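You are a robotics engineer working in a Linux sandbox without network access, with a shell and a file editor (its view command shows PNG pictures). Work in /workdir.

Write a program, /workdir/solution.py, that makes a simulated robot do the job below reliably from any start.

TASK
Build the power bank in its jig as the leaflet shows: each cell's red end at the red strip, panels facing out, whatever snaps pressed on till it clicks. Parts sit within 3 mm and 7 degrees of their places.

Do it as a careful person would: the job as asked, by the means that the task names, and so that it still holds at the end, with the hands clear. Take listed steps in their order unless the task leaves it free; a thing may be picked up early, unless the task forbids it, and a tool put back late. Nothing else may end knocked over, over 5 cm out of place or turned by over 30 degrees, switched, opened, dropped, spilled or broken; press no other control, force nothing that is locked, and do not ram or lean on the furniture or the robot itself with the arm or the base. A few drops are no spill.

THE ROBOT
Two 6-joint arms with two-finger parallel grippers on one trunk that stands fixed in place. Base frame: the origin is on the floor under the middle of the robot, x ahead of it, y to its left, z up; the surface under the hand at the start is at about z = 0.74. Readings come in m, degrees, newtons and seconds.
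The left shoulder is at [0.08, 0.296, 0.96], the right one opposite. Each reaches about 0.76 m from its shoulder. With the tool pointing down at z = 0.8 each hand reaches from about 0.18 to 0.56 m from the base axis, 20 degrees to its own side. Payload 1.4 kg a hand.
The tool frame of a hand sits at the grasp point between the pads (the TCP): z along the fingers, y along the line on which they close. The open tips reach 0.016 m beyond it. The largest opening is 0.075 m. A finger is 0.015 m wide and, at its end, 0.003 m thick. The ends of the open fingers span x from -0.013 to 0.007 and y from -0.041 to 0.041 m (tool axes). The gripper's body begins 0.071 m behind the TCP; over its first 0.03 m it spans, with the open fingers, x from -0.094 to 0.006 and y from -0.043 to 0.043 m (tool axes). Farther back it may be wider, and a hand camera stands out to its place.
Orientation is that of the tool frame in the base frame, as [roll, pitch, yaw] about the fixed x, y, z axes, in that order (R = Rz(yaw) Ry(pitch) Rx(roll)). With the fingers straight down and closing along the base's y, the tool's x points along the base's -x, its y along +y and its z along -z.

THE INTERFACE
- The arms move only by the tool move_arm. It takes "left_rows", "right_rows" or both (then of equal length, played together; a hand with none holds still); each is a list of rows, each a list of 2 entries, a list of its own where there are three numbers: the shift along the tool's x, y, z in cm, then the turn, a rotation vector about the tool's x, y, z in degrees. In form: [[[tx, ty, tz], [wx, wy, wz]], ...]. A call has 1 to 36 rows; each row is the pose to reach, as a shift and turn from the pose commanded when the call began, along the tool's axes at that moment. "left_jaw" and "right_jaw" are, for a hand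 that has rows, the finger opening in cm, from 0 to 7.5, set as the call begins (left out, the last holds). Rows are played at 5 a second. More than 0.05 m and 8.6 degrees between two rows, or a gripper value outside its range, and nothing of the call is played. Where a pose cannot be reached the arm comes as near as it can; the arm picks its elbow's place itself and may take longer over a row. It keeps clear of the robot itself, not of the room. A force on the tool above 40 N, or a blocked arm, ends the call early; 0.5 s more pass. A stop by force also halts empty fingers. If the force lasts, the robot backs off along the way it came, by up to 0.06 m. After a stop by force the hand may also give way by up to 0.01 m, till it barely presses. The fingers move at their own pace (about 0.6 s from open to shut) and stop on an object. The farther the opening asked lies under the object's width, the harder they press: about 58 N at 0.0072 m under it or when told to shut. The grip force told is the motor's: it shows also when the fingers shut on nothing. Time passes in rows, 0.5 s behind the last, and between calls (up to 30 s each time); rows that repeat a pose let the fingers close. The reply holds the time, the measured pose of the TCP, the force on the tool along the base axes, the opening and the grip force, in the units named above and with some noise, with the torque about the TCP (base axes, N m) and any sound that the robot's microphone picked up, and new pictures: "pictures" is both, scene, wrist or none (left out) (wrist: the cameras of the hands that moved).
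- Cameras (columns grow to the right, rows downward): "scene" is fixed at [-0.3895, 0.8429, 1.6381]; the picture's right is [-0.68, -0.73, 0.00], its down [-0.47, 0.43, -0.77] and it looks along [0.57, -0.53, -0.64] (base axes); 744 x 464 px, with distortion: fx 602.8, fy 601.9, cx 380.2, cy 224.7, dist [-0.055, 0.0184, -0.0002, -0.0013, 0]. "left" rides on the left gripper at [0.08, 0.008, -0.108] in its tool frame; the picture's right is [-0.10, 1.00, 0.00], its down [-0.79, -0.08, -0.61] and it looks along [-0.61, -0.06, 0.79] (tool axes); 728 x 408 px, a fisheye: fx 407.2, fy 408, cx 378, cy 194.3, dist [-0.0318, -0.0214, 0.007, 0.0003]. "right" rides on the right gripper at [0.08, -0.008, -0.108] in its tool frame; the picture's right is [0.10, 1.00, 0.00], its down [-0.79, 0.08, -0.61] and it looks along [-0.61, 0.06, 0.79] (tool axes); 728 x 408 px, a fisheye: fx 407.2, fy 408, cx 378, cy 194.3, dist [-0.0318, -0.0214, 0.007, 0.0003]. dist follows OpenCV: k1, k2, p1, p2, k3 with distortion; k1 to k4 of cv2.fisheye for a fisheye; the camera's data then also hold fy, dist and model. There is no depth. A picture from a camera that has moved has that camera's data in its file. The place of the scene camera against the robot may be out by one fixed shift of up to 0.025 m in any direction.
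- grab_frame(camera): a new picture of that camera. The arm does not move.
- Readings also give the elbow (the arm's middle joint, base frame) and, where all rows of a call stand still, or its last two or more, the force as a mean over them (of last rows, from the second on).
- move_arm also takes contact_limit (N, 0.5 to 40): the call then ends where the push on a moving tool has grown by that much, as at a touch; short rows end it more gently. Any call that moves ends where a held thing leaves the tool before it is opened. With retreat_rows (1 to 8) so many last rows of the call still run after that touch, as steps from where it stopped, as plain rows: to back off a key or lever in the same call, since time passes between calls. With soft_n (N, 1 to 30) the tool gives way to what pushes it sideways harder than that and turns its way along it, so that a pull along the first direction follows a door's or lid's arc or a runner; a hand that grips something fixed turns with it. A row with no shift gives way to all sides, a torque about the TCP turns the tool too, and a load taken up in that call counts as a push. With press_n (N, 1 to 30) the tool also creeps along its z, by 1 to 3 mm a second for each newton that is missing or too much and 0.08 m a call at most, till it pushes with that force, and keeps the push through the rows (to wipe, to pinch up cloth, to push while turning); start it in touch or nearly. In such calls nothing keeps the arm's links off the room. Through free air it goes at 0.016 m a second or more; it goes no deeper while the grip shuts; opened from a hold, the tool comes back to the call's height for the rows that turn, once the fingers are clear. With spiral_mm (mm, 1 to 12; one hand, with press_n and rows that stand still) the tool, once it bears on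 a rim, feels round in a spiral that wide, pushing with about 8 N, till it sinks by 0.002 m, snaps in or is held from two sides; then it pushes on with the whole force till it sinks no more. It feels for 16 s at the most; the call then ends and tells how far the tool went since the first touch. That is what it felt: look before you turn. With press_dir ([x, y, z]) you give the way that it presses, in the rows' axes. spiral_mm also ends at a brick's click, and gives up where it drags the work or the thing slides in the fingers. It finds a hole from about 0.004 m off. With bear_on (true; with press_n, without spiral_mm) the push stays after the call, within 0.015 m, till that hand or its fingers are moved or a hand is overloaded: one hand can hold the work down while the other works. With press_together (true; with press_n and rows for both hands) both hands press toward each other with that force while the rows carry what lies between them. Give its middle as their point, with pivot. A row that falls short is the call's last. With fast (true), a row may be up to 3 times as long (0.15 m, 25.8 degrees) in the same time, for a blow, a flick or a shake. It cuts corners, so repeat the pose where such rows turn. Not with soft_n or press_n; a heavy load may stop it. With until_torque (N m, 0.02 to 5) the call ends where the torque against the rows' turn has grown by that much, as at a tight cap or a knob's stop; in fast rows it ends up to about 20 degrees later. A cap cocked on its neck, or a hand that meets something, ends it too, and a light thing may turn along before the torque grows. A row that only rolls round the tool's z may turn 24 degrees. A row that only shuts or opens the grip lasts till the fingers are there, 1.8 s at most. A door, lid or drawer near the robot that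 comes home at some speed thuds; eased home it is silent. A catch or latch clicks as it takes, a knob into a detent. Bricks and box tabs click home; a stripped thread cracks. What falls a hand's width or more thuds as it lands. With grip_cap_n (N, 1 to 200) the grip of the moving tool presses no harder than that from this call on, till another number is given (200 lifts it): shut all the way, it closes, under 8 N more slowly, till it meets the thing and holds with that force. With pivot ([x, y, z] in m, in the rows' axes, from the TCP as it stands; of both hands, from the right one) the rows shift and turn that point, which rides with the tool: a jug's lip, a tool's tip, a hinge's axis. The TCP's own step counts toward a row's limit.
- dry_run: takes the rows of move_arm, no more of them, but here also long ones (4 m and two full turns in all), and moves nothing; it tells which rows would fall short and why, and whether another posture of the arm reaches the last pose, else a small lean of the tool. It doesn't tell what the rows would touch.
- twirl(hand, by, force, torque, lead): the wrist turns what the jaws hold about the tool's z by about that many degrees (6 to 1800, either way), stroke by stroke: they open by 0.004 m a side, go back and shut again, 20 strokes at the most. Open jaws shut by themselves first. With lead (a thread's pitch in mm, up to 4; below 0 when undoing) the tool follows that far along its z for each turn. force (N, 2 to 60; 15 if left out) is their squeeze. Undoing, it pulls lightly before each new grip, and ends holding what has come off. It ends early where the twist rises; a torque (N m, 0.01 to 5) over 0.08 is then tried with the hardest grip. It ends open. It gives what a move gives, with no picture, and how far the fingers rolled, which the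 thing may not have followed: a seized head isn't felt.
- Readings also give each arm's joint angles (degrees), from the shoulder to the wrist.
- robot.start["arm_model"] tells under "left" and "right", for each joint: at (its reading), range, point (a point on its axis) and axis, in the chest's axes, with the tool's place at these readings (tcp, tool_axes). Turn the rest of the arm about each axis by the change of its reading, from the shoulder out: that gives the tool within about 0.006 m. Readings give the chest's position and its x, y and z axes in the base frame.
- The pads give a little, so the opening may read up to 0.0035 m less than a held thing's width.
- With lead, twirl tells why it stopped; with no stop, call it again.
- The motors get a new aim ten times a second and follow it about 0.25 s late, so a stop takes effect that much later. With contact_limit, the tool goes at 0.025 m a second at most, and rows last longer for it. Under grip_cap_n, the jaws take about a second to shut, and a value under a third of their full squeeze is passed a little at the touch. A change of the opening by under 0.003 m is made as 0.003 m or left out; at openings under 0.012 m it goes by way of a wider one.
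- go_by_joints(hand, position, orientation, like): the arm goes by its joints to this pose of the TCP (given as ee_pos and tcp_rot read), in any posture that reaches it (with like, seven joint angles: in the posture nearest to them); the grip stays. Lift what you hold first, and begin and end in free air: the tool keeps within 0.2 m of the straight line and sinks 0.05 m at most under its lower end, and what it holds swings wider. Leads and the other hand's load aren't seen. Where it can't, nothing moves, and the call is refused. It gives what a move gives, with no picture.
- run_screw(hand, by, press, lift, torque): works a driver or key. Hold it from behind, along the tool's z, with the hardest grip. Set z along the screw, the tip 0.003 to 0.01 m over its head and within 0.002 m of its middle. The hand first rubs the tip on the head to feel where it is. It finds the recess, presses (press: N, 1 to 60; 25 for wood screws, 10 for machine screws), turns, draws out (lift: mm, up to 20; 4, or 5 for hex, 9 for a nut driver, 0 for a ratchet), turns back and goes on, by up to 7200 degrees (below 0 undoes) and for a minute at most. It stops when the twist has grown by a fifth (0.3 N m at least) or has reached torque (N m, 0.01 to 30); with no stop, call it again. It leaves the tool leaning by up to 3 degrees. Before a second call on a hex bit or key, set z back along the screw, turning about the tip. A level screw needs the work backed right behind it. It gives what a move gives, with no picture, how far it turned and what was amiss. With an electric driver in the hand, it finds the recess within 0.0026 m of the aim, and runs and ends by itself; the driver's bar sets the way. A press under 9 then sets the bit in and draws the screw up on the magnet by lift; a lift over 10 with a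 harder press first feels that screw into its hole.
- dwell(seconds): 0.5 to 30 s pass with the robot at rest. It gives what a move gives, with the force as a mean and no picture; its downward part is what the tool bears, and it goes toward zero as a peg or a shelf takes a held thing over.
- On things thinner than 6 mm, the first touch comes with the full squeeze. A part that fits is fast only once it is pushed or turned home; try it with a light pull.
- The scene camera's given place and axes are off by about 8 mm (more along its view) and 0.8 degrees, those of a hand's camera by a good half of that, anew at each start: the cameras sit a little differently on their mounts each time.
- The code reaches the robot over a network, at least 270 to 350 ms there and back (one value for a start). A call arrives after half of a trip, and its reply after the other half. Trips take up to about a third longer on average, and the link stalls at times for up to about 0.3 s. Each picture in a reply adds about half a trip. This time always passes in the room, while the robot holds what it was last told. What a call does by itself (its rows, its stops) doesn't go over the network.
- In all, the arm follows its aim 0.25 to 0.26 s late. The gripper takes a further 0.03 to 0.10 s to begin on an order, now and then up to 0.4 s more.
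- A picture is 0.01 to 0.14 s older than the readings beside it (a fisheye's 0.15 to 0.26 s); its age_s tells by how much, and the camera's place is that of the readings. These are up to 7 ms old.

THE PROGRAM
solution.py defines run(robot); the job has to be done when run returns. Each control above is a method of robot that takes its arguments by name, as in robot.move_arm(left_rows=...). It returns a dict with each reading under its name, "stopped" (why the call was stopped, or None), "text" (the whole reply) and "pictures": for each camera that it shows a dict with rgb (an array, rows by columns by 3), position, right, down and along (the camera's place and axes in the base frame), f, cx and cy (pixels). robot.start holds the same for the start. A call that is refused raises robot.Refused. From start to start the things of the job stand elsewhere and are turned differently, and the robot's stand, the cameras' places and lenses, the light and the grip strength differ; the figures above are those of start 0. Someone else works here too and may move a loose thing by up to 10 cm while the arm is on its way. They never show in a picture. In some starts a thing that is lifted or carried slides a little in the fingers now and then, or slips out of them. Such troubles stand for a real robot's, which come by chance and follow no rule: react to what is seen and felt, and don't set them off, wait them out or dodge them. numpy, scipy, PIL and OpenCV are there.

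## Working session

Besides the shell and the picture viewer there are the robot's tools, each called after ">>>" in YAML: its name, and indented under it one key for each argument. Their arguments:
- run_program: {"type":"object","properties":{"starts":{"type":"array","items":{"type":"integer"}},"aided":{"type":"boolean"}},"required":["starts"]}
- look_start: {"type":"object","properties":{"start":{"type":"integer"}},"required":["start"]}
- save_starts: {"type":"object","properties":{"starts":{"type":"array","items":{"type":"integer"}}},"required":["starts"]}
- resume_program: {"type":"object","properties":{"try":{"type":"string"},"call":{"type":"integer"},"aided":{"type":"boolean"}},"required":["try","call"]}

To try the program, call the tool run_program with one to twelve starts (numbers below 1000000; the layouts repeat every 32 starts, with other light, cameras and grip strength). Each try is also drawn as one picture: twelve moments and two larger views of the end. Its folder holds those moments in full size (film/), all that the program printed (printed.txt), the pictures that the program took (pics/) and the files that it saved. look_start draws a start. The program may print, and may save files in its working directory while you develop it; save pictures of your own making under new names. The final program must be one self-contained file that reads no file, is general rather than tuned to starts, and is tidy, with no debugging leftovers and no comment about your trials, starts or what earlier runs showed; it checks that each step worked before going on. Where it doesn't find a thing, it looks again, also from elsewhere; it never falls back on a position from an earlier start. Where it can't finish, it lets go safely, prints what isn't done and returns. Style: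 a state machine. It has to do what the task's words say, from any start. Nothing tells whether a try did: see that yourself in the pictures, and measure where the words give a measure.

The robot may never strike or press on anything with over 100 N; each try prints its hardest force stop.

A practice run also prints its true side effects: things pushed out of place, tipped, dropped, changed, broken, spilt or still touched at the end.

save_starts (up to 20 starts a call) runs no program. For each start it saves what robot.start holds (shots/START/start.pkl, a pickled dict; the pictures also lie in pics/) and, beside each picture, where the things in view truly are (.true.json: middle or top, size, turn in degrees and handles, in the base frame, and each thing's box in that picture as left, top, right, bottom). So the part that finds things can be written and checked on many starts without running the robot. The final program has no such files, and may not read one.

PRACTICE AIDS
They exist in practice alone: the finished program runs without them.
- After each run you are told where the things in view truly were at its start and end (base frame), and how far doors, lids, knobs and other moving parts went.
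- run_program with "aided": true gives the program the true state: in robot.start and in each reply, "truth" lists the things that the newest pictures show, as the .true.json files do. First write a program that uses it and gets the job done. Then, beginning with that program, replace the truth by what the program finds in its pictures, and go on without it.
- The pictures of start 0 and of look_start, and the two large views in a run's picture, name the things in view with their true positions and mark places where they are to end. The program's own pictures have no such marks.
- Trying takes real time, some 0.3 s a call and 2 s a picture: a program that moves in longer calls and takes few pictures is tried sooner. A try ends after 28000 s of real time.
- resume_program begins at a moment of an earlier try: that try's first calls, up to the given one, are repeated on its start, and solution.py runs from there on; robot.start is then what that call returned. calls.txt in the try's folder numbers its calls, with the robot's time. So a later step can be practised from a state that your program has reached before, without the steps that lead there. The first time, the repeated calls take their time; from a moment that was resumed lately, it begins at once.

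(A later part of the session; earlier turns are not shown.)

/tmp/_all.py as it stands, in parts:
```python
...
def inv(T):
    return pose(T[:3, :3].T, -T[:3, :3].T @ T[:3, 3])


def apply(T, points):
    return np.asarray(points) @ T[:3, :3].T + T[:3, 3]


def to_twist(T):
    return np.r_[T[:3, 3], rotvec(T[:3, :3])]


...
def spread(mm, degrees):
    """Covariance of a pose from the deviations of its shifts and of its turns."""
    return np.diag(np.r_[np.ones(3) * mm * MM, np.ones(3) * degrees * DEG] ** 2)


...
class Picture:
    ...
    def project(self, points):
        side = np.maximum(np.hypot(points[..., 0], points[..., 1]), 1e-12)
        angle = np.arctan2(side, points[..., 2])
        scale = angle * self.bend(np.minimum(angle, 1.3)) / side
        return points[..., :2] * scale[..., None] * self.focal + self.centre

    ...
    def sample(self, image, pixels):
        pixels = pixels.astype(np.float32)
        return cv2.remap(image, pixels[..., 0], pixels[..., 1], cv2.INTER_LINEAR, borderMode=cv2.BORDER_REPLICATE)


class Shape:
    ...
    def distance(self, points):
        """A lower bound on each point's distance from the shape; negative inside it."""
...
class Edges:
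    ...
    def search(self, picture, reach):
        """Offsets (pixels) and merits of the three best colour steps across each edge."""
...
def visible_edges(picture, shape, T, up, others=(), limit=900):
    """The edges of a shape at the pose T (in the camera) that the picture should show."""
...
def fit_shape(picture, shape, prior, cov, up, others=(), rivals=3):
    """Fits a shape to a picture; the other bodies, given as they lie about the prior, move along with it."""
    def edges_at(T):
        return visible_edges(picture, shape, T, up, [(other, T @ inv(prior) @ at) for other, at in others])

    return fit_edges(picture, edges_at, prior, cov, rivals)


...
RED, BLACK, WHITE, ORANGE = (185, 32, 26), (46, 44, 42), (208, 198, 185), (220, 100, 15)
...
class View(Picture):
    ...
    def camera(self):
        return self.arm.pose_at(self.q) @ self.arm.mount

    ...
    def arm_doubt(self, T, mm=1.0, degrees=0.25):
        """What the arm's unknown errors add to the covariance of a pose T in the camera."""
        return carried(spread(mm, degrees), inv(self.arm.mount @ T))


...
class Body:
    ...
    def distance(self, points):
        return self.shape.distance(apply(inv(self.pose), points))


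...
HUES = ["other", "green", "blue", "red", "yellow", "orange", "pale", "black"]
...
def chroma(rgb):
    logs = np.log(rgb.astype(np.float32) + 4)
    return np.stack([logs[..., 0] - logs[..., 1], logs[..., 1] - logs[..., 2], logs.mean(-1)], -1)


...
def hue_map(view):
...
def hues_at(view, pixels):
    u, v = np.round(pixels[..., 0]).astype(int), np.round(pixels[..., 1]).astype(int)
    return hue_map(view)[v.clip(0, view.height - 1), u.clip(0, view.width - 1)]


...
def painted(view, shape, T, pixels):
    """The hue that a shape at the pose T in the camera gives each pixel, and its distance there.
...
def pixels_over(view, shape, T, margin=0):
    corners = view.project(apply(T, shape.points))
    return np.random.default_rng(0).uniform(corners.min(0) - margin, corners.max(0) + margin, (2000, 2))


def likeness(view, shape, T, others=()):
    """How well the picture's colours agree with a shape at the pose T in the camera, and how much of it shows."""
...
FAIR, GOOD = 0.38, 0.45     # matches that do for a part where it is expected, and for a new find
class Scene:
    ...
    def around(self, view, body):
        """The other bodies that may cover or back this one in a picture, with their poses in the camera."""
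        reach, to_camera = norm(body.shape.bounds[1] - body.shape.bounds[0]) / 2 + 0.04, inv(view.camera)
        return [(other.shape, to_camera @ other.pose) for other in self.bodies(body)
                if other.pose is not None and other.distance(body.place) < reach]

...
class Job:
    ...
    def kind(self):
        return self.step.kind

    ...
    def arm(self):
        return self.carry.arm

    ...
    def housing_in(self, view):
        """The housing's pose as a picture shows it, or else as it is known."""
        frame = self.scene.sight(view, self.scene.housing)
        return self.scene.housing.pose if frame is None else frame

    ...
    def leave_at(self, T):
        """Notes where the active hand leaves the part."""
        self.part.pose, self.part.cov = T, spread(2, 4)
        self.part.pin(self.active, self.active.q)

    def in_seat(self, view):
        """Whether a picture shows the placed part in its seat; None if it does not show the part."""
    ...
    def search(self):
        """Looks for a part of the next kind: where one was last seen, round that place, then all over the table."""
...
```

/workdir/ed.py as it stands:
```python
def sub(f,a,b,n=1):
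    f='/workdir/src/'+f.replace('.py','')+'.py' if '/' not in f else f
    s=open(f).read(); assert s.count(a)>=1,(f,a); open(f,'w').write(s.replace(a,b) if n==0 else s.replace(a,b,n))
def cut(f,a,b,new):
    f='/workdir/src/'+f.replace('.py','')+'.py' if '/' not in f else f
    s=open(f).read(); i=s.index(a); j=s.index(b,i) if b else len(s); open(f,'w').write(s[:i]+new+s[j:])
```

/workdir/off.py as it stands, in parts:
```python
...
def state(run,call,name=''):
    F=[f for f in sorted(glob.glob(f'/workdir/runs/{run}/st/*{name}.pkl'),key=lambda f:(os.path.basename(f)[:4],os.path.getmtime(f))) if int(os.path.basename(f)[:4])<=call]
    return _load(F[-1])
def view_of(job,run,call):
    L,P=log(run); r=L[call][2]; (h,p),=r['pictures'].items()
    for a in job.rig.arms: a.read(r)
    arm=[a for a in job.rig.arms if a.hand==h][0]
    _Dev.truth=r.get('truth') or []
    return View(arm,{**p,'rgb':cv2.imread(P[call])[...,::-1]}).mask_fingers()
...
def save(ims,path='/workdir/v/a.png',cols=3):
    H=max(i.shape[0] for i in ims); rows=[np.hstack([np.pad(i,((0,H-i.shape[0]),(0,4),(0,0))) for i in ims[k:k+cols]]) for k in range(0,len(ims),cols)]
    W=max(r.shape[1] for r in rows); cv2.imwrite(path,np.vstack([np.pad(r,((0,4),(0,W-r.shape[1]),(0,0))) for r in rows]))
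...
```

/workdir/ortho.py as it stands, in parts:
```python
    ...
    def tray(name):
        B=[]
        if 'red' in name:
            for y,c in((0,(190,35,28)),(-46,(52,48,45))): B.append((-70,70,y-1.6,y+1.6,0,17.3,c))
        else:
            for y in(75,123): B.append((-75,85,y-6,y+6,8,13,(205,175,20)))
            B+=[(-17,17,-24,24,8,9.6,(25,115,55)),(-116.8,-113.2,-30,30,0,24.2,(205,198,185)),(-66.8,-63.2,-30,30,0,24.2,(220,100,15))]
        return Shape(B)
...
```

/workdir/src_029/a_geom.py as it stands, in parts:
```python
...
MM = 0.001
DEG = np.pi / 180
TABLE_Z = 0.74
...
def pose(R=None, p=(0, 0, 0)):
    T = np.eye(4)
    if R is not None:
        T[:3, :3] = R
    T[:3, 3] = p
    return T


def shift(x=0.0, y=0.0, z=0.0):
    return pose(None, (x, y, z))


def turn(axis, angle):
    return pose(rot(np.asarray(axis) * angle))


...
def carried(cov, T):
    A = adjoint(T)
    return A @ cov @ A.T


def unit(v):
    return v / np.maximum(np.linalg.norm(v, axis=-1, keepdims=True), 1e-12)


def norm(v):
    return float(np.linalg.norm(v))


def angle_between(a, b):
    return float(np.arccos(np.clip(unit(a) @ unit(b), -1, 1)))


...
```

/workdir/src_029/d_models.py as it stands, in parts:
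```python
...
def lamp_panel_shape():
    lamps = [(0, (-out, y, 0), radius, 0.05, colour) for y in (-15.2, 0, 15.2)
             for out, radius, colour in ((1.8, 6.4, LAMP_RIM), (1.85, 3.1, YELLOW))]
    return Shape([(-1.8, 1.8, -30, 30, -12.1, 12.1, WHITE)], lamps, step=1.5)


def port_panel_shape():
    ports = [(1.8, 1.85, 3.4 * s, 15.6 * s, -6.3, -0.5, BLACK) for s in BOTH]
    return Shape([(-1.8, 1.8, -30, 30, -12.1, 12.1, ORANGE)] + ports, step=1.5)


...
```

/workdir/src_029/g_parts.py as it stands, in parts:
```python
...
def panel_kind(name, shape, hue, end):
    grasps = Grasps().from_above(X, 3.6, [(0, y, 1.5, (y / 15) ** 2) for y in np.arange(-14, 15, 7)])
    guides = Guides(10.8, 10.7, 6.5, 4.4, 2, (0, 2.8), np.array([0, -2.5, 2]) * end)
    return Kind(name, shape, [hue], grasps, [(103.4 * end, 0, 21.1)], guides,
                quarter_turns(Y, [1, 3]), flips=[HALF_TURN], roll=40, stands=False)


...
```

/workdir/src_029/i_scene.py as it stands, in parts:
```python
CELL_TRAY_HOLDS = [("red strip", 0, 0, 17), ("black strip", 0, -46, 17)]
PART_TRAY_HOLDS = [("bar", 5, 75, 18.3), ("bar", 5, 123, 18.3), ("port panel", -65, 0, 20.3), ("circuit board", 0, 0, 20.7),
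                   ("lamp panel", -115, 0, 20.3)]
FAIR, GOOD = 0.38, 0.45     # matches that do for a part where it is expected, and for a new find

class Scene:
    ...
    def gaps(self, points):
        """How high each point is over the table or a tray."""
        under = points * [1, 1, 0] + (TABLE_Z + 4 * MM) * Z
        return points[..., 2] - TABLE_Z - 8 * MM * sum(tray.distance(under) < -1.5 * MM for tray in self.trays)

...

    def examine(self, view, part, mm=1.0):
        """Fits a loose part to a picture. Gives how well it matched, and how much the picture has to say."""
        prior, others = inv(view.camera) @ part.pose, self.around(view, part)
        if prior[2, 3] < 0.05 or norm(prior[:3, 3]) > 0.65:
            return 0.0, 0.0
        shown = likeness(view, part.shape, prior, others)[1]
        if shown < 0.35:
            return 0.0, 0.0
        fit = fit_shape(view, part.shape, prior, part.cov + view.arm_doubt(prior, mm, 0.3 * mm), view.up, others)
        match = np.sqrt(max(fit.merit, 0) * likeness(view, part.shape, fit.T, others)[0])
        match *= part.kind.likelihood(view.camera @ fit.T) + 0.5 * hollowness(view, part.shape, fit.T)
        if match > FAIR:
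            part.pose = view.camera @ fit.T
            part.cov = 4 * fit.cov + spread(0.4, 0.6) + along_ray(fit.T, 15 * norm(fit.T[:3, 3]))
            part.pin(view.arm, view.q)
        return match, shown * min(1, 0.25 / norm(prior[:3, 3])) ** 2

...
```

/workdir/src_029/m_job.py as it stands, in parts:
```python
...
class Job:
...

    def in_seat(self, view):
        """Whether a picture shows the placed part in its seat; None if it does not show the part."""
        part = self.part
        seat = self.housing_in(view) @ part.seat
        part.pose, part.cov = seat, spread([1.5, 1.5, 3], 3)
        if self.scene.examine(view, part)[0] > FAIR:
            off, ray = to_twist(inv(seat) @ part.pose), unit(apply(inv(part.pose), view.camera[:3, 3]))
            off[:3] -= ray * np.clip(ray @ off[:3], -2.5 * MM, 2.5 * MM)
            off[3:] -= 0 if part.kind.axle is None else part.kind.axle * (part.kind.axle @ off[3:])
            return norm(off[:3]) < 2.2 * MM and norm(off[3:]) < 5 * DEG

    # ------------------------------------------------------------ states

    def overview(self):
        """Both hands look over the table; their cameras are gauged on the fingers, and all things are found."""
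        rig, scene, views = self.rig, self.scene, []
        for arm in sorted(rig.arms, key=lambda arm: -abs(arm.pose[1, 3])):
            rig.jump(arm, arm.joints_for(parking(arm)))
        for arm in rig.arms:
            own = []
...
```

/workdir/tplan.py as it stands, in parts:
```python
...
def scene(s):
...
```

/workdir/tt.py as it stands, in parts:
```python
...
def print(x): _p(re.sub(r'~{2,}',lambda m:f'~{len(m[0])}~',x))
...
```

View /workdir/v/a.png

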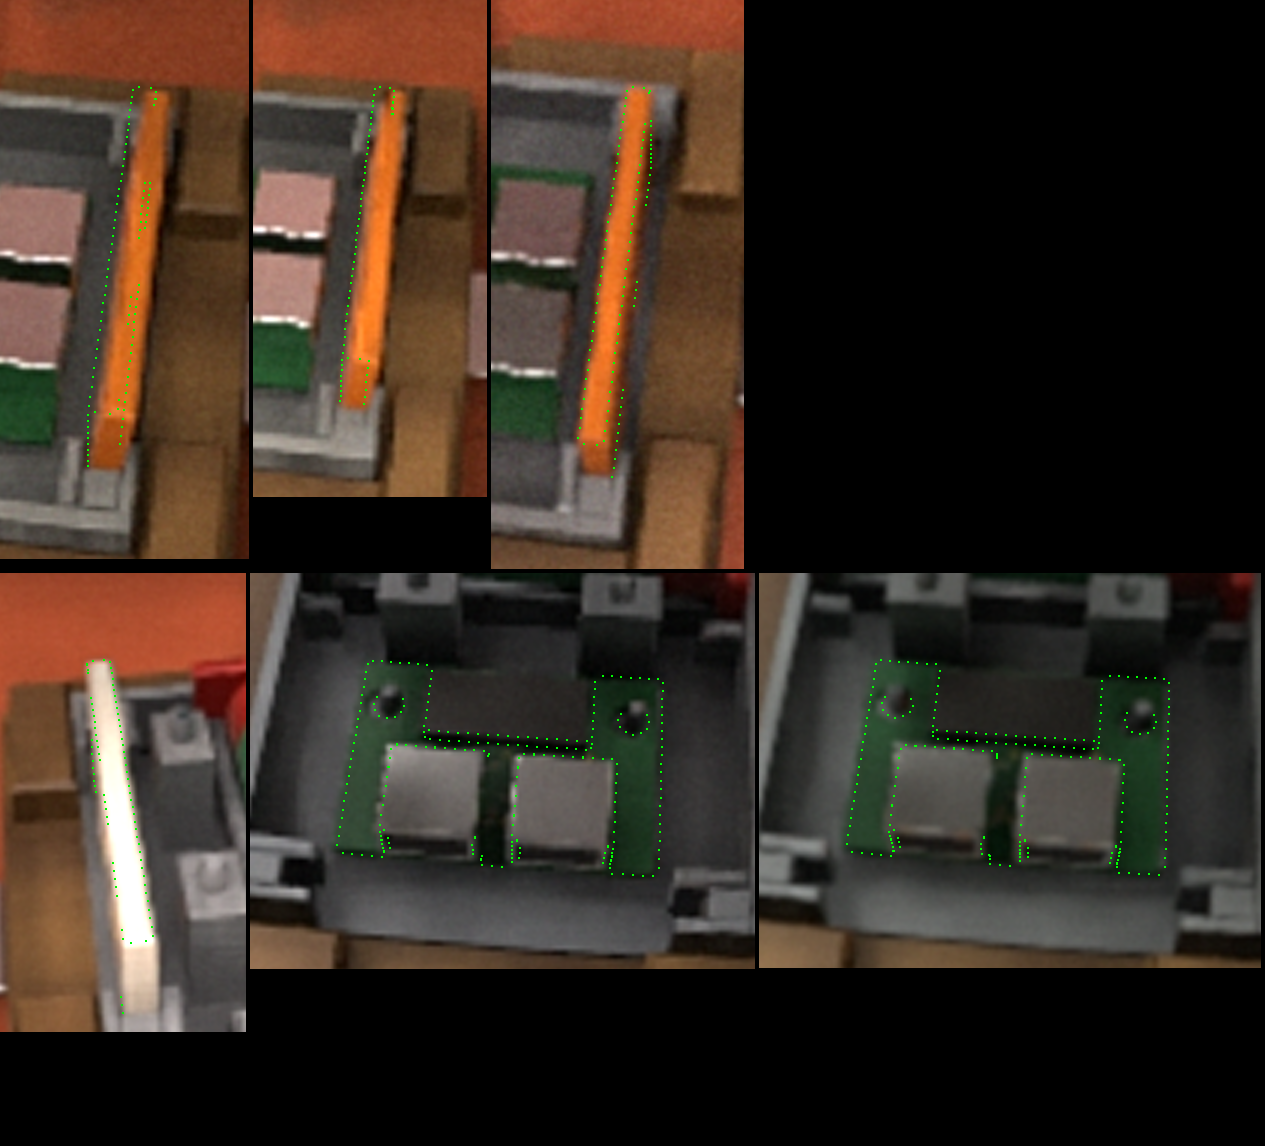

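```bash
cd /workdir && cat > tpan.py <<'E'
from off import *
import re
cases=[]
for d in sorted(glob.glob('/workdir/runs/029_start*')):
    for l in open(d+'/trace.txt'):
        if ' in_seat' in l: cases.append((d.split('/')[-1],int(re.match(r'\[(\d+)',l)[1])))
if __name__=='__main__':
  for run,call in cases:
    job=state(run,call,'check'); part=job.part
    if not any(n in part.kind.name for n in sys.argv[1:]): continue
    view=view_of(job,run,call); part.shape=part.kind.shape
    seat=job.housing_in(view)@part.seat; T=inv(view.camera)@seat; part.pose=seat
    others=job.scene.around(view,part)
    fit=fit_shape(view,part.shape,T,spread([1.5,1.5,3],3)+view.arm_doubt(T,1,.3),view.up,others)
    px=pixels_over(view,part.shape,fit.T); h,dep=painted(view,part.shape,fit.T,px); f=hues_at(view,px)[h>0]
    print(run,call,part.kind.name,f'score {fit.score:.2f} n{fit.count} cost {fit.cost:.1f} like',V(likeness(view,part.shape,fit.T,others),2),'d',V(to_twist(inv(T)@fit.T)*U),dict(zip(HUES,np.round(np.bincount(f,minlength=8)/len(f),2))) and {HUES[i]:round(v,2) for i,v in enumerate(np.bincount(f,minlength=8)/len(f)) if v>.03})
E
python3 tpan.py port board | sed 's/np.float64//g'
```

```text
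029_start11 350 circuit board score 0.33 n486 cost 0.4 like 0.86 0.72 d 0.0 0.9 -0.1 0.0 -1.2 0.1 {'green': (0.27), 'pale': (0.38), 'black': (0.33)}
029_start11 425 port panel score 0.26 n126 cost 6.5 like 0.72 0.62 d 2.1 -3.5 3.4 -1.5 -0.8 -0.3 {'other': (0.31), 'orange': (0.57), 'pale': (0.09)}
029_start11 427 port panel score 0.22 n115 cost 1.8 like 0.64 0.61 d 1.7 -1.2 0.5 -0.8 -1.6 -1.3 {'other': (0.38), 'orange': (0.54), 'pale': (0.08)}
029_start14 305 circuit board score 0.22 n305 cost 0.2 like 0.84 0.76 d -0.0 0.8 -0.2 -0.1 -0.1 -0.3 {'green': (0.29), 'pale': (0.38), 'black': (0.32)}
029_start14 405 port panel score 0.40 n78 cost 3.1 like 0.73 0.63 d 2.1 -1.4 3.1 -1.1 0.9 -0.3 {'other': (0.35), 'orange': (0.56), 'pale': (0.07)}
029_start15 310 circuit board score 0.24 n353 cost 1.0 like 0.83 0.77 d -0.3 1.1 0.5 0.5 -2.3 0.5 {'green': (0.28), 'pale': (0.39), 'black': (0.32)}
029_start15 403 port panel score 0.49 n114 cost 2.4 like 0.64 0.69 d 0.4 -1.5 2.6 -3.1 0.1 0.3 {'other': (0.37), 'orange': (0.51), 'pale': (0.07), 'black': (0.05)}
029_start16 284 circuit board score 0.26 n305 cost 0.6 like 0.85 0.75 d 0.1 -0.5 0.2 -0.1 -2.1 -0.5 {'green': (0.28), 'pale': (0.38), 'black': (0.34)}
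029_start16 376 port panel score 0.37 n110 cost 1.7 like 0.63 0.64 d 0.1 -1.6 2.4 -1.8 -0.2 0.1 {'other': (0.42), 'orange': (0.47), 'pale': (0.06), 'black': (0.05)}
029_start18 316 circuit board score 0.21 n305 cost 0.2 like 0.81 0.76 d 0.1 -0.7 -0.2 -0.4 -0.3 -0.2 {'green': (0.27), 'pale': (0.42), 'black': (0.3)}
029_start18 413 port panel score 0.25 n119 cost 3.6 like 0.73 0.66 d 2.0 -1.8 2.8 -2.2 -0.7 -0.2 {'other': (0.32), 'orange': (0.57), 'pale': (0.06), 'black': (0.04)}
029_start19 314 circuit board score 0.19 n308 cost 0.4 like 0.88 0.75 d -0.0 -0.8 -0.4 -0.4 -1.1 -0.5 {'green': (0.32), 'pale': (0.37), 'black': (0.3)}
029_start19 383 port panel score 0.33 n111 cost 1.4 like 0.66 0.65 d 0.3 -1.7 1.9 -1.4 0.0 0.1 {'other': (0.38), 'orange': (0.5), 'pale': (0.08), 'black': (0.04)}
029_start25 305 circuit board score 0.29 n317 cost 0.3 like 0.85 0.75 d 0.0 -0.8 -0.5 -0.8 -0.6 0.2 {'green': (0.29), 'pale': (0.38), 'black': (0.32)}
029_start25 388 port panel score 0.47 n52 cost 0.7 like 0.70 0.61 d 1.4 -0.5 -0.5 0.0 0.1 -0.7 {'other': (0.33), 'orange': (0.62), 'pale': (0.05)}
029_start30 304 circuit board score 0.28 n333 cost 0.4 like 0.87 0.76 d 0.0 0.7 -0.6 0.2 -1.3 -0.1 {'green': (0.31), 'pale': (0.41), 'black': (0.28)}
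029_start30 403 port panel score 0.46 n59 cost 1.8 like 0.73 0.60 d 1.3 0.3 -0.2 -0.8 3.2 -0.4 {'other': (0.33), 'orange': (0.58), 'pale': (0.07)}
029_start31 370 circuit board score 0.28 n476 cost 0.2 like 0.71 0.72 d 0.1 -0.7 0.1 -0.1 -0.4 -0.1 {'green': (0.18), 'pale': (0.48), 'black': (0.34)}
029_start31 501 port panel score 0.34 n103 cost 1.0 like 0.67 0.63 d 0.4 -1.5 1.2 -0.6 0.5 -0.3 {'other': (0.39), 'orange': (0.47), 'pale': (0.08), 'black': (0.05)}
029_start4 346 circuit board score 0.25 n307 cost 0.2 like 0.86 0.76 d -0.0 0.8 0.2 0.1 -0.3 -0.2 {'green': (0.32), 'pale': (0.36), 'black': (0.32)}
029_start4 429 port panel score 0.39 n113 cost 1.6 like 0.61 0.64 d 0.3 -1.7 2.0 -1.5 -0.4 0.5 {'other': (0.44), 'orange': (0.45), 'pale': (0.1)}
029_start8 318 circuit board score 0.25 n335 cost 0.7 like 0.86 0.76 d -0.0 1.0 0.5 0.4 -1.7 -0.2 {'green': (0.3), 'pale': (0.4), 'black': (0.3)}
029_start8 406 port panel score 0.38 n135 cost 3.0 like 0.69 0.64 d 0.2 -2.3 3.3 -1.6 0.6 0.6 {'other': (0.38), 'orange': (0.5), 'pale': (0.06), 'black': (0.05)}
029_start9 319 circuit board score 0.40 n266 cost 0.4 like 0.90 0.83 d -0.7 -0.6 0.8 0.5 0.6 0.2 {'green': (0.4), 'pale': (0.37), 'black': (0.22)}
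029_start9 391 port panel score 0.43 n72 cost 1.1 like 0.73 0.58 d 1.3 -0.3 -0.0 -0.9 1.8 -0.6 {'other': (0.32), 'orange': (0.57), 'pale': (0.11)}
```

```bash
cd /workdir && cat > tpan2.py <<'E'
from off import *
ims=[]
pal=np.array([(128,128,128),(0,200,0),(255,0,0),(0,0,255),(0,255,255),(0,140,255),(255,255,255),(0,0,0)],np.uint8)
for run,call in [('029_start11',425),('029_start18',413),('029_start4',429),('029_start25',388)]:
    job=state(run,call,'check'); view=view_of(job,run,call); part=job.part
    part.shape=part.kind.shape
    seat=job.housing_in(view)@part.seat; T=inv(view.camera)@seat; part.pose=seat
    others=job.scene.around(view,part)
    fit=fit_shape(view,part.shape,T,spread([1.5,1.5,3],3)+view.arm_doubt(T,1,.3),view.up,others)
    px=pixels_over(view,part.shape,fit.T); h,dep=painted(view,part.shape,fit.T,px)
    c=view.sample(view.rgb,px[h>0][None])[0]; print(run,np.percentile(c,[10,50,90],axis=0).tolist(),np.percentile(chroma(c)-view.arm.wood,[10,50,90],axis=0).round(2).tolist(),view.arm.wood)
    p=view.project(apply(fit.T,part.shape.points)); lo=(p.min(0)-20).clip(0).astype(int); hi=(p.max(0)+20).astype(int)
    a=view.rgb[lo[1]:hi[1],lo[0]:hi[0],::-1]; b=pal[hue_map(view)][lo[1]:hi[1],lo[0]:hi[0]]
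    a=cv2.resize(a,None,fx=4,fy=4,interpolation=cv2.INTER_NEAREST); b=cv2.resize(b,None,fx=4,fy=4,interpolation=cv2.INTER_NEAREST)
    e=visible_edges(view,part.shape,fit.T,view.up,others); o,m=e.search(view,4); mt=(m*np.exp(-.5*(o/.9)**2)).max(1)
    for q,k in zip(e.pixels,mt): cv2.circle(a,tuple(((q-lo+.5)*4).astype(int).tolist()),2,(0,255,0) if k>.4 else (255,0,0),-1)
    ims+=[a,b]
save(ims,cols=4)
E
python3 tpan2.py
```

```text
029_start11 [[49.0, 31.0, 13.200000000000017], [125.0, 69.0, 25.0], [168.0, 86.0, 49.0]] [[-0.11, -0.3, -1.17], [0.33, 0.41, -0.46], [0.38, 0.65, -0.28]] [0.3126 0.4796 4.6895]
029_start18 [[34.0, 20.0, 9.0], [119.0, 68.0, 26.0], [158.0, 83.0, 44.0]] [[-0.0, -0.21, -1.4], [0.33, 0.43, -0.34], [0.38, 0.62, -0.14]] [0.2901 0.414  4.544 ]
029_start4 [[70.0, 52.0, 36.0], [156.0, 95.0, 42.0], [202.0, 110.0, 64.20000000000005]] [[-0.1, -0.33, -0.8], [0.3, 0.3, -0.33], [0.36, 0.57, -0.2]] [0.2545 0.3625 4.8686]
029_start25 [[115.0, 73.9, 29.900000000000006], [201.0, 109.0, 43.0], [243.0, 126.0, 68.0]] [[0.05, -0.22, -0.6], [0.32, 0.46, -0.27], [0.36, 0.65, -0.15]] [0.3185 0.4444 4.9202]
```

View /workdir/v/a.png

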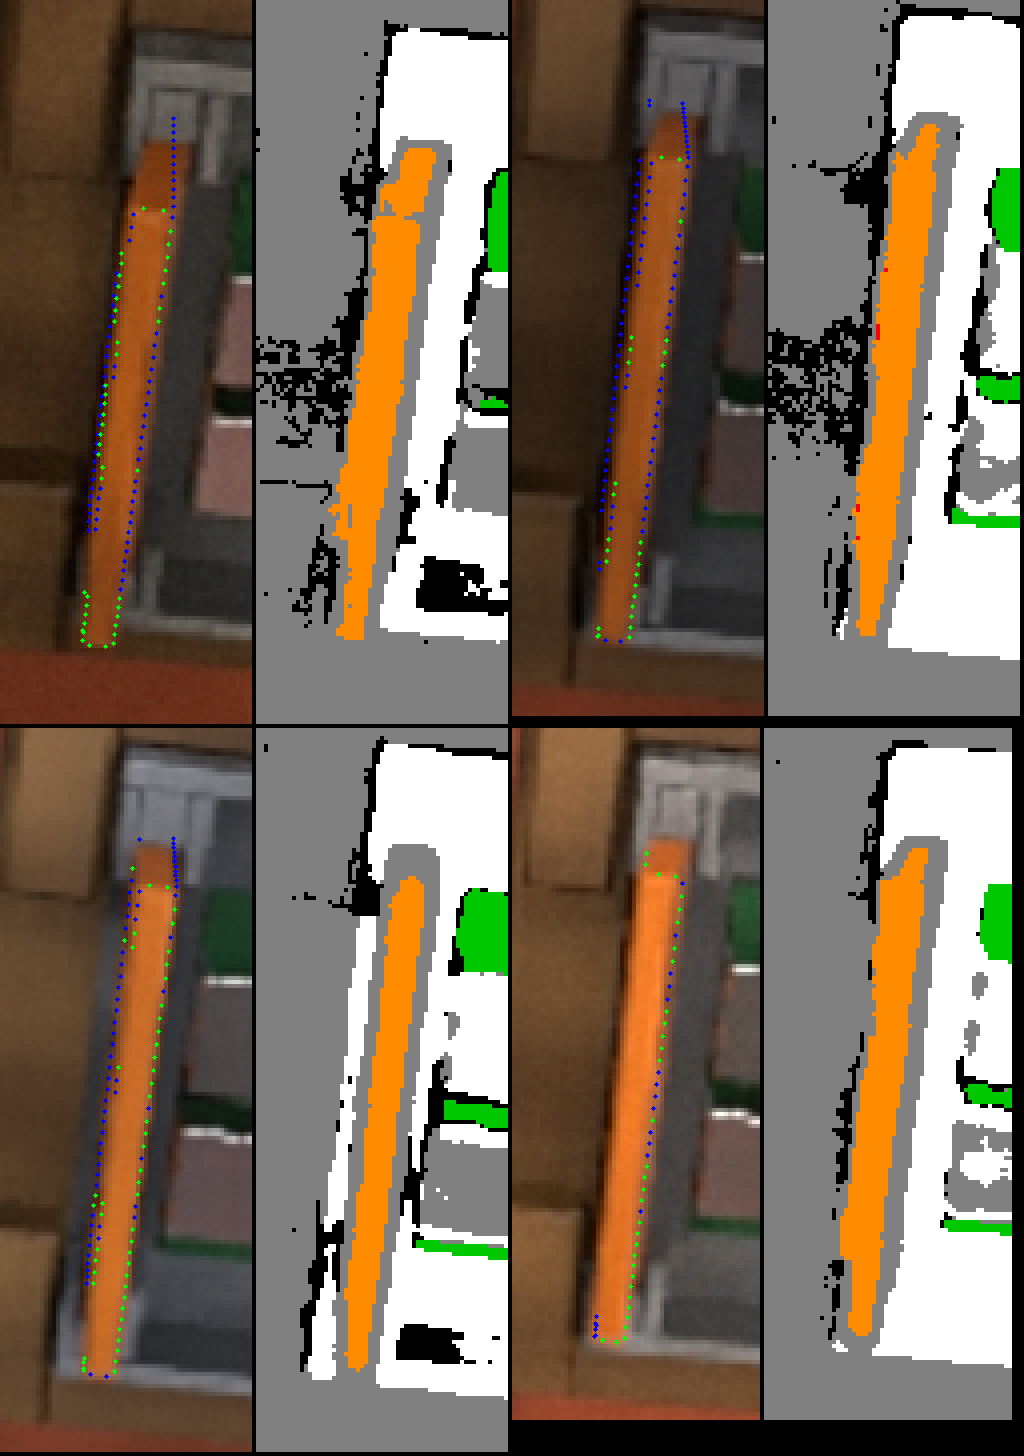

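```bash
cd /workdir && cat ex/s1.py ex/full.py; cat > e1.py <<'E'
from ed import *
sub('i_scene','FAIR, GOOD = 0.38, 0.45     # matches that do for a part where it is expected, and for a new find',
 'FAINT, FAIR, GOOD = 0.28, 0.38, 0.45    # matches that do for a part in its seat, where it is expected, and for a new find')
sub('i_scene','def examine(self, view, part, mm=1.0):','def examine(self, view, part, mm=1.0, least=FAIR):')
sub('i_scene','''        if match > FAIR:
            part.pose = view.camera @ fit.T''','''        if match > least:
            part.pose = view.camera @ fit.T''')
sub('i_scene','''        """How high each point is over the table or a tray."""
        under = points * [1, 1, 0] + (TABLE_Z + 4 * MM) * Z
        return points[..., 2] - TABLE_Z - 8 * MM * sum(tray.distance(under) < -1.5 * MM for tray in self.trays)''',
'''        """How high each point is over the table, a tray or the jig."""
        under = points * [1, 1, 0] + (TABLE_Z + 3 * MM) * Z
        return points[..., 2] - TABLE_Z - 8 * MM * sum(body.distance(under) < -1.5 * MM for body in [self.jig, *self.trays])''')
cut('m_job','    def in_seat(self, view):','    # ------------------------------------------------------------ states','''    def in_seat(self, view):
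        """Whether a picture shows both ends of the placed part's foot in their seat; None if it does not show the part.
        It may lean a little in its guides, and its distance from the camera tells least."""
        part, kind = self.part, self.kind
        seat = self.housing_in(view) @ part.seat
        self.leave_at(seat)
        part.cov = carried(spread([1.5, 1.5, 3], 2.5 + 2.5 * np.abs(unit(kind.ends[0]))), shift(*kind.foot))
        if self.scene.examine(view, part, least=FAINT)[0] > FAINT:
            ends = apply(part.pose, kind.foot + kind.ends)
            misses, rays = ends - apply(seat, kind.foot + kind.ends), unit(ends - view.camera[:3, 3])
            misses -= rays * (rays * misses).sum(1, keepdims=True).clip(-3.5 * MM, 3.5 * MM)
            return np.linalg.norm(misses, axis=1).max() < 2.5 * MM and angle_between(part.pose[:3, 2], seat[:3, 2]) < 10 * DEG

''')
E
python3 e1.py; grep -n "def carried" -A6 src/a_geom.py; grep -n "def spread" -A4 src/a_geom.py
cat > tseat.py <<'E'
from tpan import *
from multiprocessing import Pool
def one(c):
    run,call=c
    job=state(run,call,'check'); part=job.part; view=view_of(job,run,call); part.shape=part.kind.shape
    fr=job.housing_in(view); job.housing_in=lambda v:fr; s0=part.seat; out=[]
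    L=np.abs(unit(part.kind.ends[0])); A=np.cross(L,Z); e=norm(part.kind.ends[0])
    negs=[np.eye(4),shift(z=-.005),shift(z=-.009),shift(*A*.005),shift(*-A*.005),shift(*L*.005),shift(*-L*.005),shift(z=-.004)@turn(A,.004/e),shift(z=-.004)@turn(A,-.004/e)]
    ex=job.scene.examine; ms=[]
    def examine(*a,**k): r=ex(*a,**k); ms.append(r[0]); return r
    job.scene.examine=examine
    for k,N in enumerate(negs):
        part.seat=s0@N; r=job.in_seat(view); out.append({None:'-',True:'Y',False:'n'}[r if r is None else bool(r)])
        if k==0:
            seat=fr@s0; kind=part.kind; ends=apply(part.pose,kind.foot+kind.ends); m=ends-apply(seat,kind.foot+kind.ends); rays=unit(ends-view.camera[:3,3]); al=(rays*m).sum(1,keepdims=True)
            d=f'across {V(np.linalg.norm(m-rays*al,axis=1)*1e3)} along {V(al*1e3)} tilt {angle_between(part.pose[:3,2],seat[:3,2])/DEG:.1f}'
    return f'{part.kind.name:14s}{run[4:]:8s}{call:4d} {ms[0]:.2f} {out[0]} {"".join(out[1:])} {d}'
if __name__=='__main__':
    with Pool(4) as p: print('\n'.join(sorted(p.map(one,cases))))
E
nproc; time python3 tseat.py
```

```text
_ONLY=[2,3,8,9,14,15]
def _setup(job):
    job.steps=[s for i,s in enumerate(job.steps) if i in _ONLY]; job.step=job.steps[0]
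MOST_SETBACKS=5
MOST_SETBACKS=6
76:def carried(cov, T):
77-    A = adjoint(T)
78-    return A @ cov @ A.T
79-
80-
81-def unit(v):
82-    return v / np.maximum(np.linalg.norm(v, axis=-1, keepdims=True), 1e-12)
71:def spread(mm, degrees):
72-    """Covariance of a pose from the deviations of its shifts and of its turns."""
73-    return np.diag(np.r_[np.ones(3) * mm * MM, np.ones(3) * degrees * DEG] ** 2)
74-
75-
2
bar           start9   483 0.00 - n-n---nn across 0.0 0.0 along 0.0 0.0 tilt 0.0
bar           start9   486 0.48 n n-n-nnnn across 11.3 14.2 along 3.7 1.5 tilt 4.6
bar           start9   499 0.03 - -------- across 0.0 0.0 along 0.0 0.0 tilt 0.0
bar           start9   501 0.00 - nnn---n- across 0.0 0.0 along 0.0 0.0 tilt 0.0
black strip   start11  100 0.68 Y nn-nYnYY across 1.2 1.1 along -1.1 1.0 tilt 2.3
black strip   start14   86 0.33 Y ---nYY-Y across 1.1 1.1 along -0.2 0.5 tilt 2.6
black strip   start14   88 0.57 Y --nnnn-- across 1.2 1.1 along 0.1 0.9 tilt 5.2
black strip   start15   89 0.63 Y YY-nYYYY across 0.8 0.8 along -0.7 0.3 tilt 1.7
black strip   start16   81 0.00 - -------- across 0.0 0.0 along 0.0 0.0 tilt 0.0
black strip   start16   83 0.71 Y --nYnn-- across 0.7 0.7 along 0.9 -1.0 tilt 3.0
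black strip   start18   71 0.67 Y YY-nYYYY across 1.4 1.4 along -3.5 -1.9 tilt 4.0
black strip   start19   85 0.44 Y YY-n-Y-Y across 0.9 1.6 along -1.2 -1.5 tilt 1.4
black strip   start19   87 0.66 Y --nYnn-- across 0.2 0.5 along 0.1 -0.7 tilt 1.8
black strip   start25   85 0.53 Y nY-nnYYn across 0.9 2.0 along 5.1 -1.0 tilt 6.8
black strip   start25   87 0.61 Y --nYnn-- across 0.4 0.6 along -0.2 0.6 tilt 1.8
black strip   start30   81 0.48 Y n--nYYYY across 1.3 1.3 along -0.4 -1.0 tilt 2.1
black strip   start31   81 0.68 Y nn-nnnYn across 1.4 1.3 along -1.2 0.5 tilt 3.9
black strip   start4    87 0.61 Y Y--nnYYY across 1.1 1.2 along -0.9 0.4 tilt 1.6
black strip   start8    86 0.60 Y nnn-nnYY across 1.1 0.8 along 0.5 -0.7 tilt 2.3
black strip   start9    88 0.66 Y nn-nYYYY across 0.6 0.5 along 1.3 -0.1 tilt 0.9
circuit board start11  350 0.53 Y nnnnnnnn across 1.0 0.9 along -0.1 0.2 tilt 1.3
circuit board start14  305 0.42 Y nnnnnnnn across 0.8 0.8 along 0.1 0.2 tilt 0.1
circuit board start15  310 0.44 Y n-nnnnnn across 1.0 1.3 along -0.5 -0.4 tilt 2.4
circuit board start16  284 0.46 Y nYnnnnnn across 0.6 0.7 along -0.2 -0.5 tilt 2.2
circuit board start18  316 0.41 Y YYnnnnnn across 0.8 0.9 along 0.2 0.1 tilt 0.7
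circuit board start19  314 0.40 Y nYnnnnnn across 0.8 1.0 along 0.4 0.3 tilt 1.2
circuit board start25  305 0.48 Y YYnnnnnn across 0.9 1.0 along 0.3 0.7 tilt 0.9
circuit board start30  304 0.48 Y Y-nnnnnn across 0.9 0.8 along 0.4 0.4 tilt 1.4
circuit board start31  370 0.44 Y n-nnnnnn across 0.7 0.7 along -0.0 -0.2 tilt 0.4
circuit board start4   346 0.46 Y nnnnnnnn across 0.8 0.8 along -0.2 -0.2 tilt 0.3
circuit board start8   318 0.46 Y n-nnnnnn across 1.0 1.1 along -0.6 -0.7 tilt 1.8
circuit board start9   319 0.59 Y YYnnnnYn across 0.8 0.7 along -0.7 -1.2 tilt 0.7
lamp panel    start11  398 0.78 n nnnnnnnn across 2.8 2.4 along -2.7 -2.6 tilt 4.6
lamp panel    start14  378 0.77 Y nnnYYnYn across 2.2 2.0 along -3.0 -2.7 tilt 6.4
lamp panel    start14  380 0.75 Y nnYYYnYn across 2.1 1.8 along -2.4 -2.6 tilt 6.3
lamp panel    start15  379 0.81 Y nnnnnnYn across 1.2 1.0 along -2.5 -2.5 tilt 2.7
lamp panel    start16  350 0.82 Y nnnnnYYY across 1.0 1.0 along -1.4 -1.2 tilt 1.9
lamp panel    start18  391 0.80 Y nnnnnnYn across 0.6 0.3 along -1.2 -1.2 tilt 0.1
lamp panel    start19  359 0.74 Y nnnYnnnn across 1.0 0.6 along -3.1 -2.6 tilt 0.7
lamp panel    start25  364 0.79 Y YYnYnYYY across 0.3 0.4 along 1.1 0.8 tilt 0.3
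lamp panel    start30  380 0.78 Y nnnnYnYn across 1.6 1.1 along -2.4 -2.2 tilt 1.4
lamp panel    start31  476 0.79 Y nnnnnnnn across 2.1 2.3 along -3.3 -3.0 tilt 6.8
lamp panel    start31  478 0.78 Y nnnYnnYn across 0.7 0.4 along -2.8 -2.8 tilt 1.1
lamp panel    start4   403 0.83 Y nnnnnnYn across 0.6 0.1 along -2.1 -2.1 tilt 1.6
lamp panel    start8   376 0.79 Y nnnnnnYn across 0.8 0.2 along -3.0 -2.6 tilt 1.0
lamp panel    start9   368 0.81 Y nnnYnnYn across 1.2 1.0 along -2.6 -2.5 tilt 4.1
port panel    start11  425 0.39 n nnnnYnnY across 2.4 2.5 along -4.6 -3.9 tilt 1.4
port panel    start11  427 0.36 n nnnnnnYY across 1.4 2.8 along -1.2 -0.9 tilt 1.6
port panel    start14  405 0.52 Y nnnnYnYn across 1.0 1.7 along -0.6 -0.8 tilt 1.3
port panel    start15  403 0.52 Y YnnnnnYn across 0.8 1.1 along -3.8 -1.7 tilt 2.5
port panel    start16  376 0.45 Y YnnnnnYn across 0.7 0.7 along -2.8 -1.7 tilt 1.3
port panel    start18  413 0.40 Y nnnnnnnY across 2.1 2.4 along -3.5 -2.1 tilt 1.9
port panel    start19  383 0.44 Y YnnnnnYn across 1.0 0.9 along -2.4 -1.7 tilt 1.0
port panel    start25  388 0.51 Y nnnnnnnn across 1.2 1.9 along 0.2 -0.0 tilt 0.1
port panel    start30  403 0.55 Y nnnnYnYY across 0.5 0.8 along -2.1 -1.0 tilt 3.9
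port panel    start31  501 0.45 Y nnnnnnYY across 0.7 0.6 along -1.8 -1.6 tilt 0.7
port panel    start4   429 0.46 Y YnnnnnYY across 1.1 0.8 along -2.6 -1.7 tilt 1.2
port panel    start8   406 0.48 Y nnnnYnYY across 0.8 0.6 along -4.1 -3.1 tilt 1.4
port panel    start9   391 0.51 Y nnnnnnYn across 0.7 1.5 along -0.5 0.1 tilt 2.0
red strip     start11   62 0.73 Y nYnYnnnY across 0.8 0.7 along -0.3 0.2 tilt 1.7
red strip     start14   58 0.60 Y nYnnnnnY across 0.6 0.7 along 1.0 -1.8 tilt 2.3
red strip     start15   60 0.71 Y nYnnnnYn across 0.4 0.5 along -0.8 0.6 tilt 0.7
red strip     start16   53 0.71 Y nYnnnnYn across 0.2 0.6 along -1.5 0.2 tilt 1.0
red strip     start18   46 0.72 Y nYnnnnYn across 0.6 0.5 along -1.6 0.2 tilt 1.7
red strip     start19   56 0.63 Y nnnnnnnY across 0.8 0.1 along 0.2 -0.5 tilt 1.0
red strip     start25   57 0.66 Y n-nnnnYn across 0.6 0.1 along 0.1 -0.1 tilt 0.8
red strip     start30   51 0.65 Y nnnYnnnY across 1.1 0.9 along -0.7 -0.4 tilt 1.8
red strip     start31   52 0.52 n n-nYYYYY across 3.2 0.6 along -6.3 -4.0 tilt 1.9
red strip     start31   54 0.61 Y nnnnnnnn across 0.6 0.7 along -0.4 -0.2 tilt 2.8
red strip     start4    61 0.61 Y nYnnnnYn across 0.2 0.5 along -1.4 0.2 tilt 0.8
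red strip     start8    53 0.56 Y nYnnnYnY across 0.7 1.3 along -1.9 -4.0 tilt 1.6
red strip     start9    58 0.70 Y nYnnYYYY across 0.3 0.6 along -0.1 -1.2 tilt 0.5
real	1m39.409s
user	3m4.825s
sys	0m6.585s
```

```bash
cd /workdir && cat > e1.py <<'E'
from ed import *
sub('d_models','(-1.8, 1.8, -30, 30, -12.1, 12.1, WHITE)','(-1.8, 1.8, -30.2, 30.2, -12.4, 12.4, WHITE)')
sub('d_models','(-1.8, 1.8, -30, 30, -12.1, 12.1, ORANGE)','(-1.8, 1.8, -30.2, 30.2, -12.4, 12.4, ORANGE)')
sub('d_models','3.4 * s, 15.6 * s, -6.3, -0.5, BLACK','3.4 * s, 15.6 * s, -6.6, -0.8, BLACK')
sub('g_parts','[(103.4 * end, 0, 21.1)]','[(103.4 * end, 0, 21.4)]')
sub('g_parts','[(0, y, 1.5, (y / 15) ** 2)','[(0, y, 1.3, (y / 15) ** 2)')
sub('i_scene','-65, 0, 20.3','-65, 0, 20.5'); sub('i_scene','-115, 0, 20.3','-115, 0, 20.5')
sub('m_job','max() < 2.5 * MM and angle','max() < 3 * MM and angle')
E
python3 e1.py; sed -i 's/    job=state(run,call,.check.); part=job.part; view=view_of(job,run,call); part.shape=part.kind.shape/&; part.seat=part.kind.seats[0] if "panel" in part.kind.name else part.seat\n    if not any(n in part.kind.name for n in sys.argv[1:]): return ""/' tseat.py; python3 tseat.py panel | grep .; grep -n "def vantage" -A28 src/j_plan.py
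```

```text
lamp panel    start11  398 0.78 Y nnYnYnYY across 2.9 2.5 along -2.4 -2.1 tilt 4.7
lamp panel    start14  378 0.77 Y YnnYYnYn across 2.5 2.3 along -2.7 -2.4 tilt 6.7
lamp panel    start14  380 0.77 Y nnYYYnYn across 2.1 1.7 along -2.2 -2.1 tilt 5.8
lamp panel    start15  379 0.81 Y nnYYnYYn across 1.1 0.9 along -2.2 -2.0 tilt 1.5
lamp panel    start16  350 0.81 Y nnnYnnYY across 0.8 0.8 along -1.2 -0.9 tilt 1.5
lamp panel    start18  391 0.81 Y YnnnnnYY across 1.8 1.8 along -0.8 -0.6 tilt 3.6
lamp panel    start19  359 0.74 Y nnnYnnYn across 1.1 0.9 along -2.8 -2.2 tilt 1.0
lamp panel    start25  364 0.79 Y YnYYnYYn across 0.5 1.0 along 1.4 1.2 tilt 0.8
lamp panel    start30  380 0.79 Y YnnYYnYn across 2.3 2.0 along -2.2 -1.8 tilt 3.0
lamp panel    start31  476 0.78 Y nnnnnnYn across 2.1 2.2 along -3.2 -2.8 tilt 6.3
lamp panel    start31  478 0.78 Y nnnYnnYn across 0.8 0.3 along -2.4 -2.3 tilt 1.3
lamp panel    start4   403 0.82 Y nnnYYnYn across 0.9 0.7 along -1.9 -1.7 tilt 1.7
lamp panel    start8   376 0.78 Y YnYnnnYn across 1.3 0.9 along -2.7 -2.2 tilt 0.8
lamp panel    start9   368 0.81 Y nnYYnnYY across 1.5 1.3 along -2.1 -1.8 tilt 4.5
port panel    start11  425 0.40 Y YYnnYnYY across 2.2 2.8 along -1.3 -1.0 tilt 1.8
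port panel    start11  427 0.35 Y nnnnnnYY across 1.5 3.0 along -0.9 -0.3 tilt 1.6
port panel    start14  405 0.53 Y nnnnYYYn across 0.7 1.4 along -0.2 -0.2 tilt 2.0
port panel    start15  403 0.51 Y YnnnnnYn across 1.3 0.8 along -2.4 -2.4 tilt 0.5
port panel    start16  376 0.45 Y YnnnYnYn across 1.0 1.3 along -2.7 -1.2 tilt 1.9
port panel    start18  413 0.40 Y YnnnnnYY across 2.1 2.5 along -3.3 -1.7 tilt 2.1
port panel    start19  383 0.44 Y YnnnYnYn across 1.1 1.2 along -2.1 -1.2 tilt 1.3
port panel    start25  388 0.46 n YnnnYnYn across 2.8 3.2 along -2.6 -1.4 tilt 2.4
port panel    start30  403 0.52 Y YnnnYnYY across 0.4 1.1 along 0.2 1.3 tilt 3.6
port panel    start31  501 0.48 Y YnnnYYYY across 1.1 1.2 along -1.8 -1.3 tilt 1.3
port panel    start4   429 0.45 Y YnnnYnYn across 1.3 1.4 along -2.2 -1.1 tilt 1.6
port panel    start8   406 0.48 Y nnnnYnYY across 1.0 1.2 along -3.7 -2.4 tilt 1.8
port panel    start9   391 0.52 Y YnnnnYYn across 0.7 1.7 along -0.1 0.7 tilt 2.3
249:def vantage(scene, arms, point, distance=0.11):
250-    """An arm and a pose of its tool from which its camera looks at a point."""
251-    turns = list(product(range(-90, 91, 15), range(-20, 51, 10)))
252-    poses = np.array([pose(pointing(*angles), point) @ shift(0.3 * distance, 0, -distance) for angles in turns])
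253-    costs = np.array([(yaw / 90) ** 2 + ((pitch - 10) / 25) ** 2 for yaw, pitch in turns])
254-    bodies = [scene.leaflet] * bool(scene.leaflet)
255-    costs = np.array([crowding(arm, poses, np.full(len(poses), WIDE), bodies, 4 * MM, costs) +
256-                      20 * blind(arm, poses, point) + 3 * max(0, -arm.side * point[1]) for arm in arms])
257-    arm, index = np.unravel_index(costs.argmin(), costs.shape)
258-    return (arms[arm], poses[index]) if np.isfinite(costs.min()) else (None, None)
259-
260-
261-def fingertips_on(arms, point, bodies, active, whim, rolls=(0,)):
262-    """An arm, a pose in which its shut fingertips touch a point, the place of the touch on the tool, and the cost.
263-    The pose is near the present one of the active arm, or chosen more at random the greater the whim."""
264-    poses = np.array([pose(pointing(*angles)) for angles in product(range(-120, 121, 10), range(0, 41, 5), rolls)])
265-    tips = np.array([HAND_POINTS[heights < heights.min() + 0.3 * MM].mean(0) for heights in poses[:, 2, :3] @ HAND_POINTS.T])
266-    poses[:, :3, 3] = point - np.einsum("nij,nj->ni", poses[:, :3, :3], tips)
267-    costs = np.array([crowding(arm, shift(z=3 * MM) @ poses, np.zeros(len(poses)), bodies, -2 * MM, 5 * (1 + poses[:, 2, 2])) +
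268-                      (0.1 * ((poses - arm.pose)[:, :3, :3] ** 2).sum((1, 2)) if arm is active else 0.8) * (whim == 0)
269-                      for arm in arms])
270-    costs += np.random.default_rng(whim).random(costs.shape) * (whim > 0)
271-    arm, index = np.unravel_index(costs.argmin(), costs.shape)
272-    return arms[arm], poses[index], tips[index], costs.min()
```

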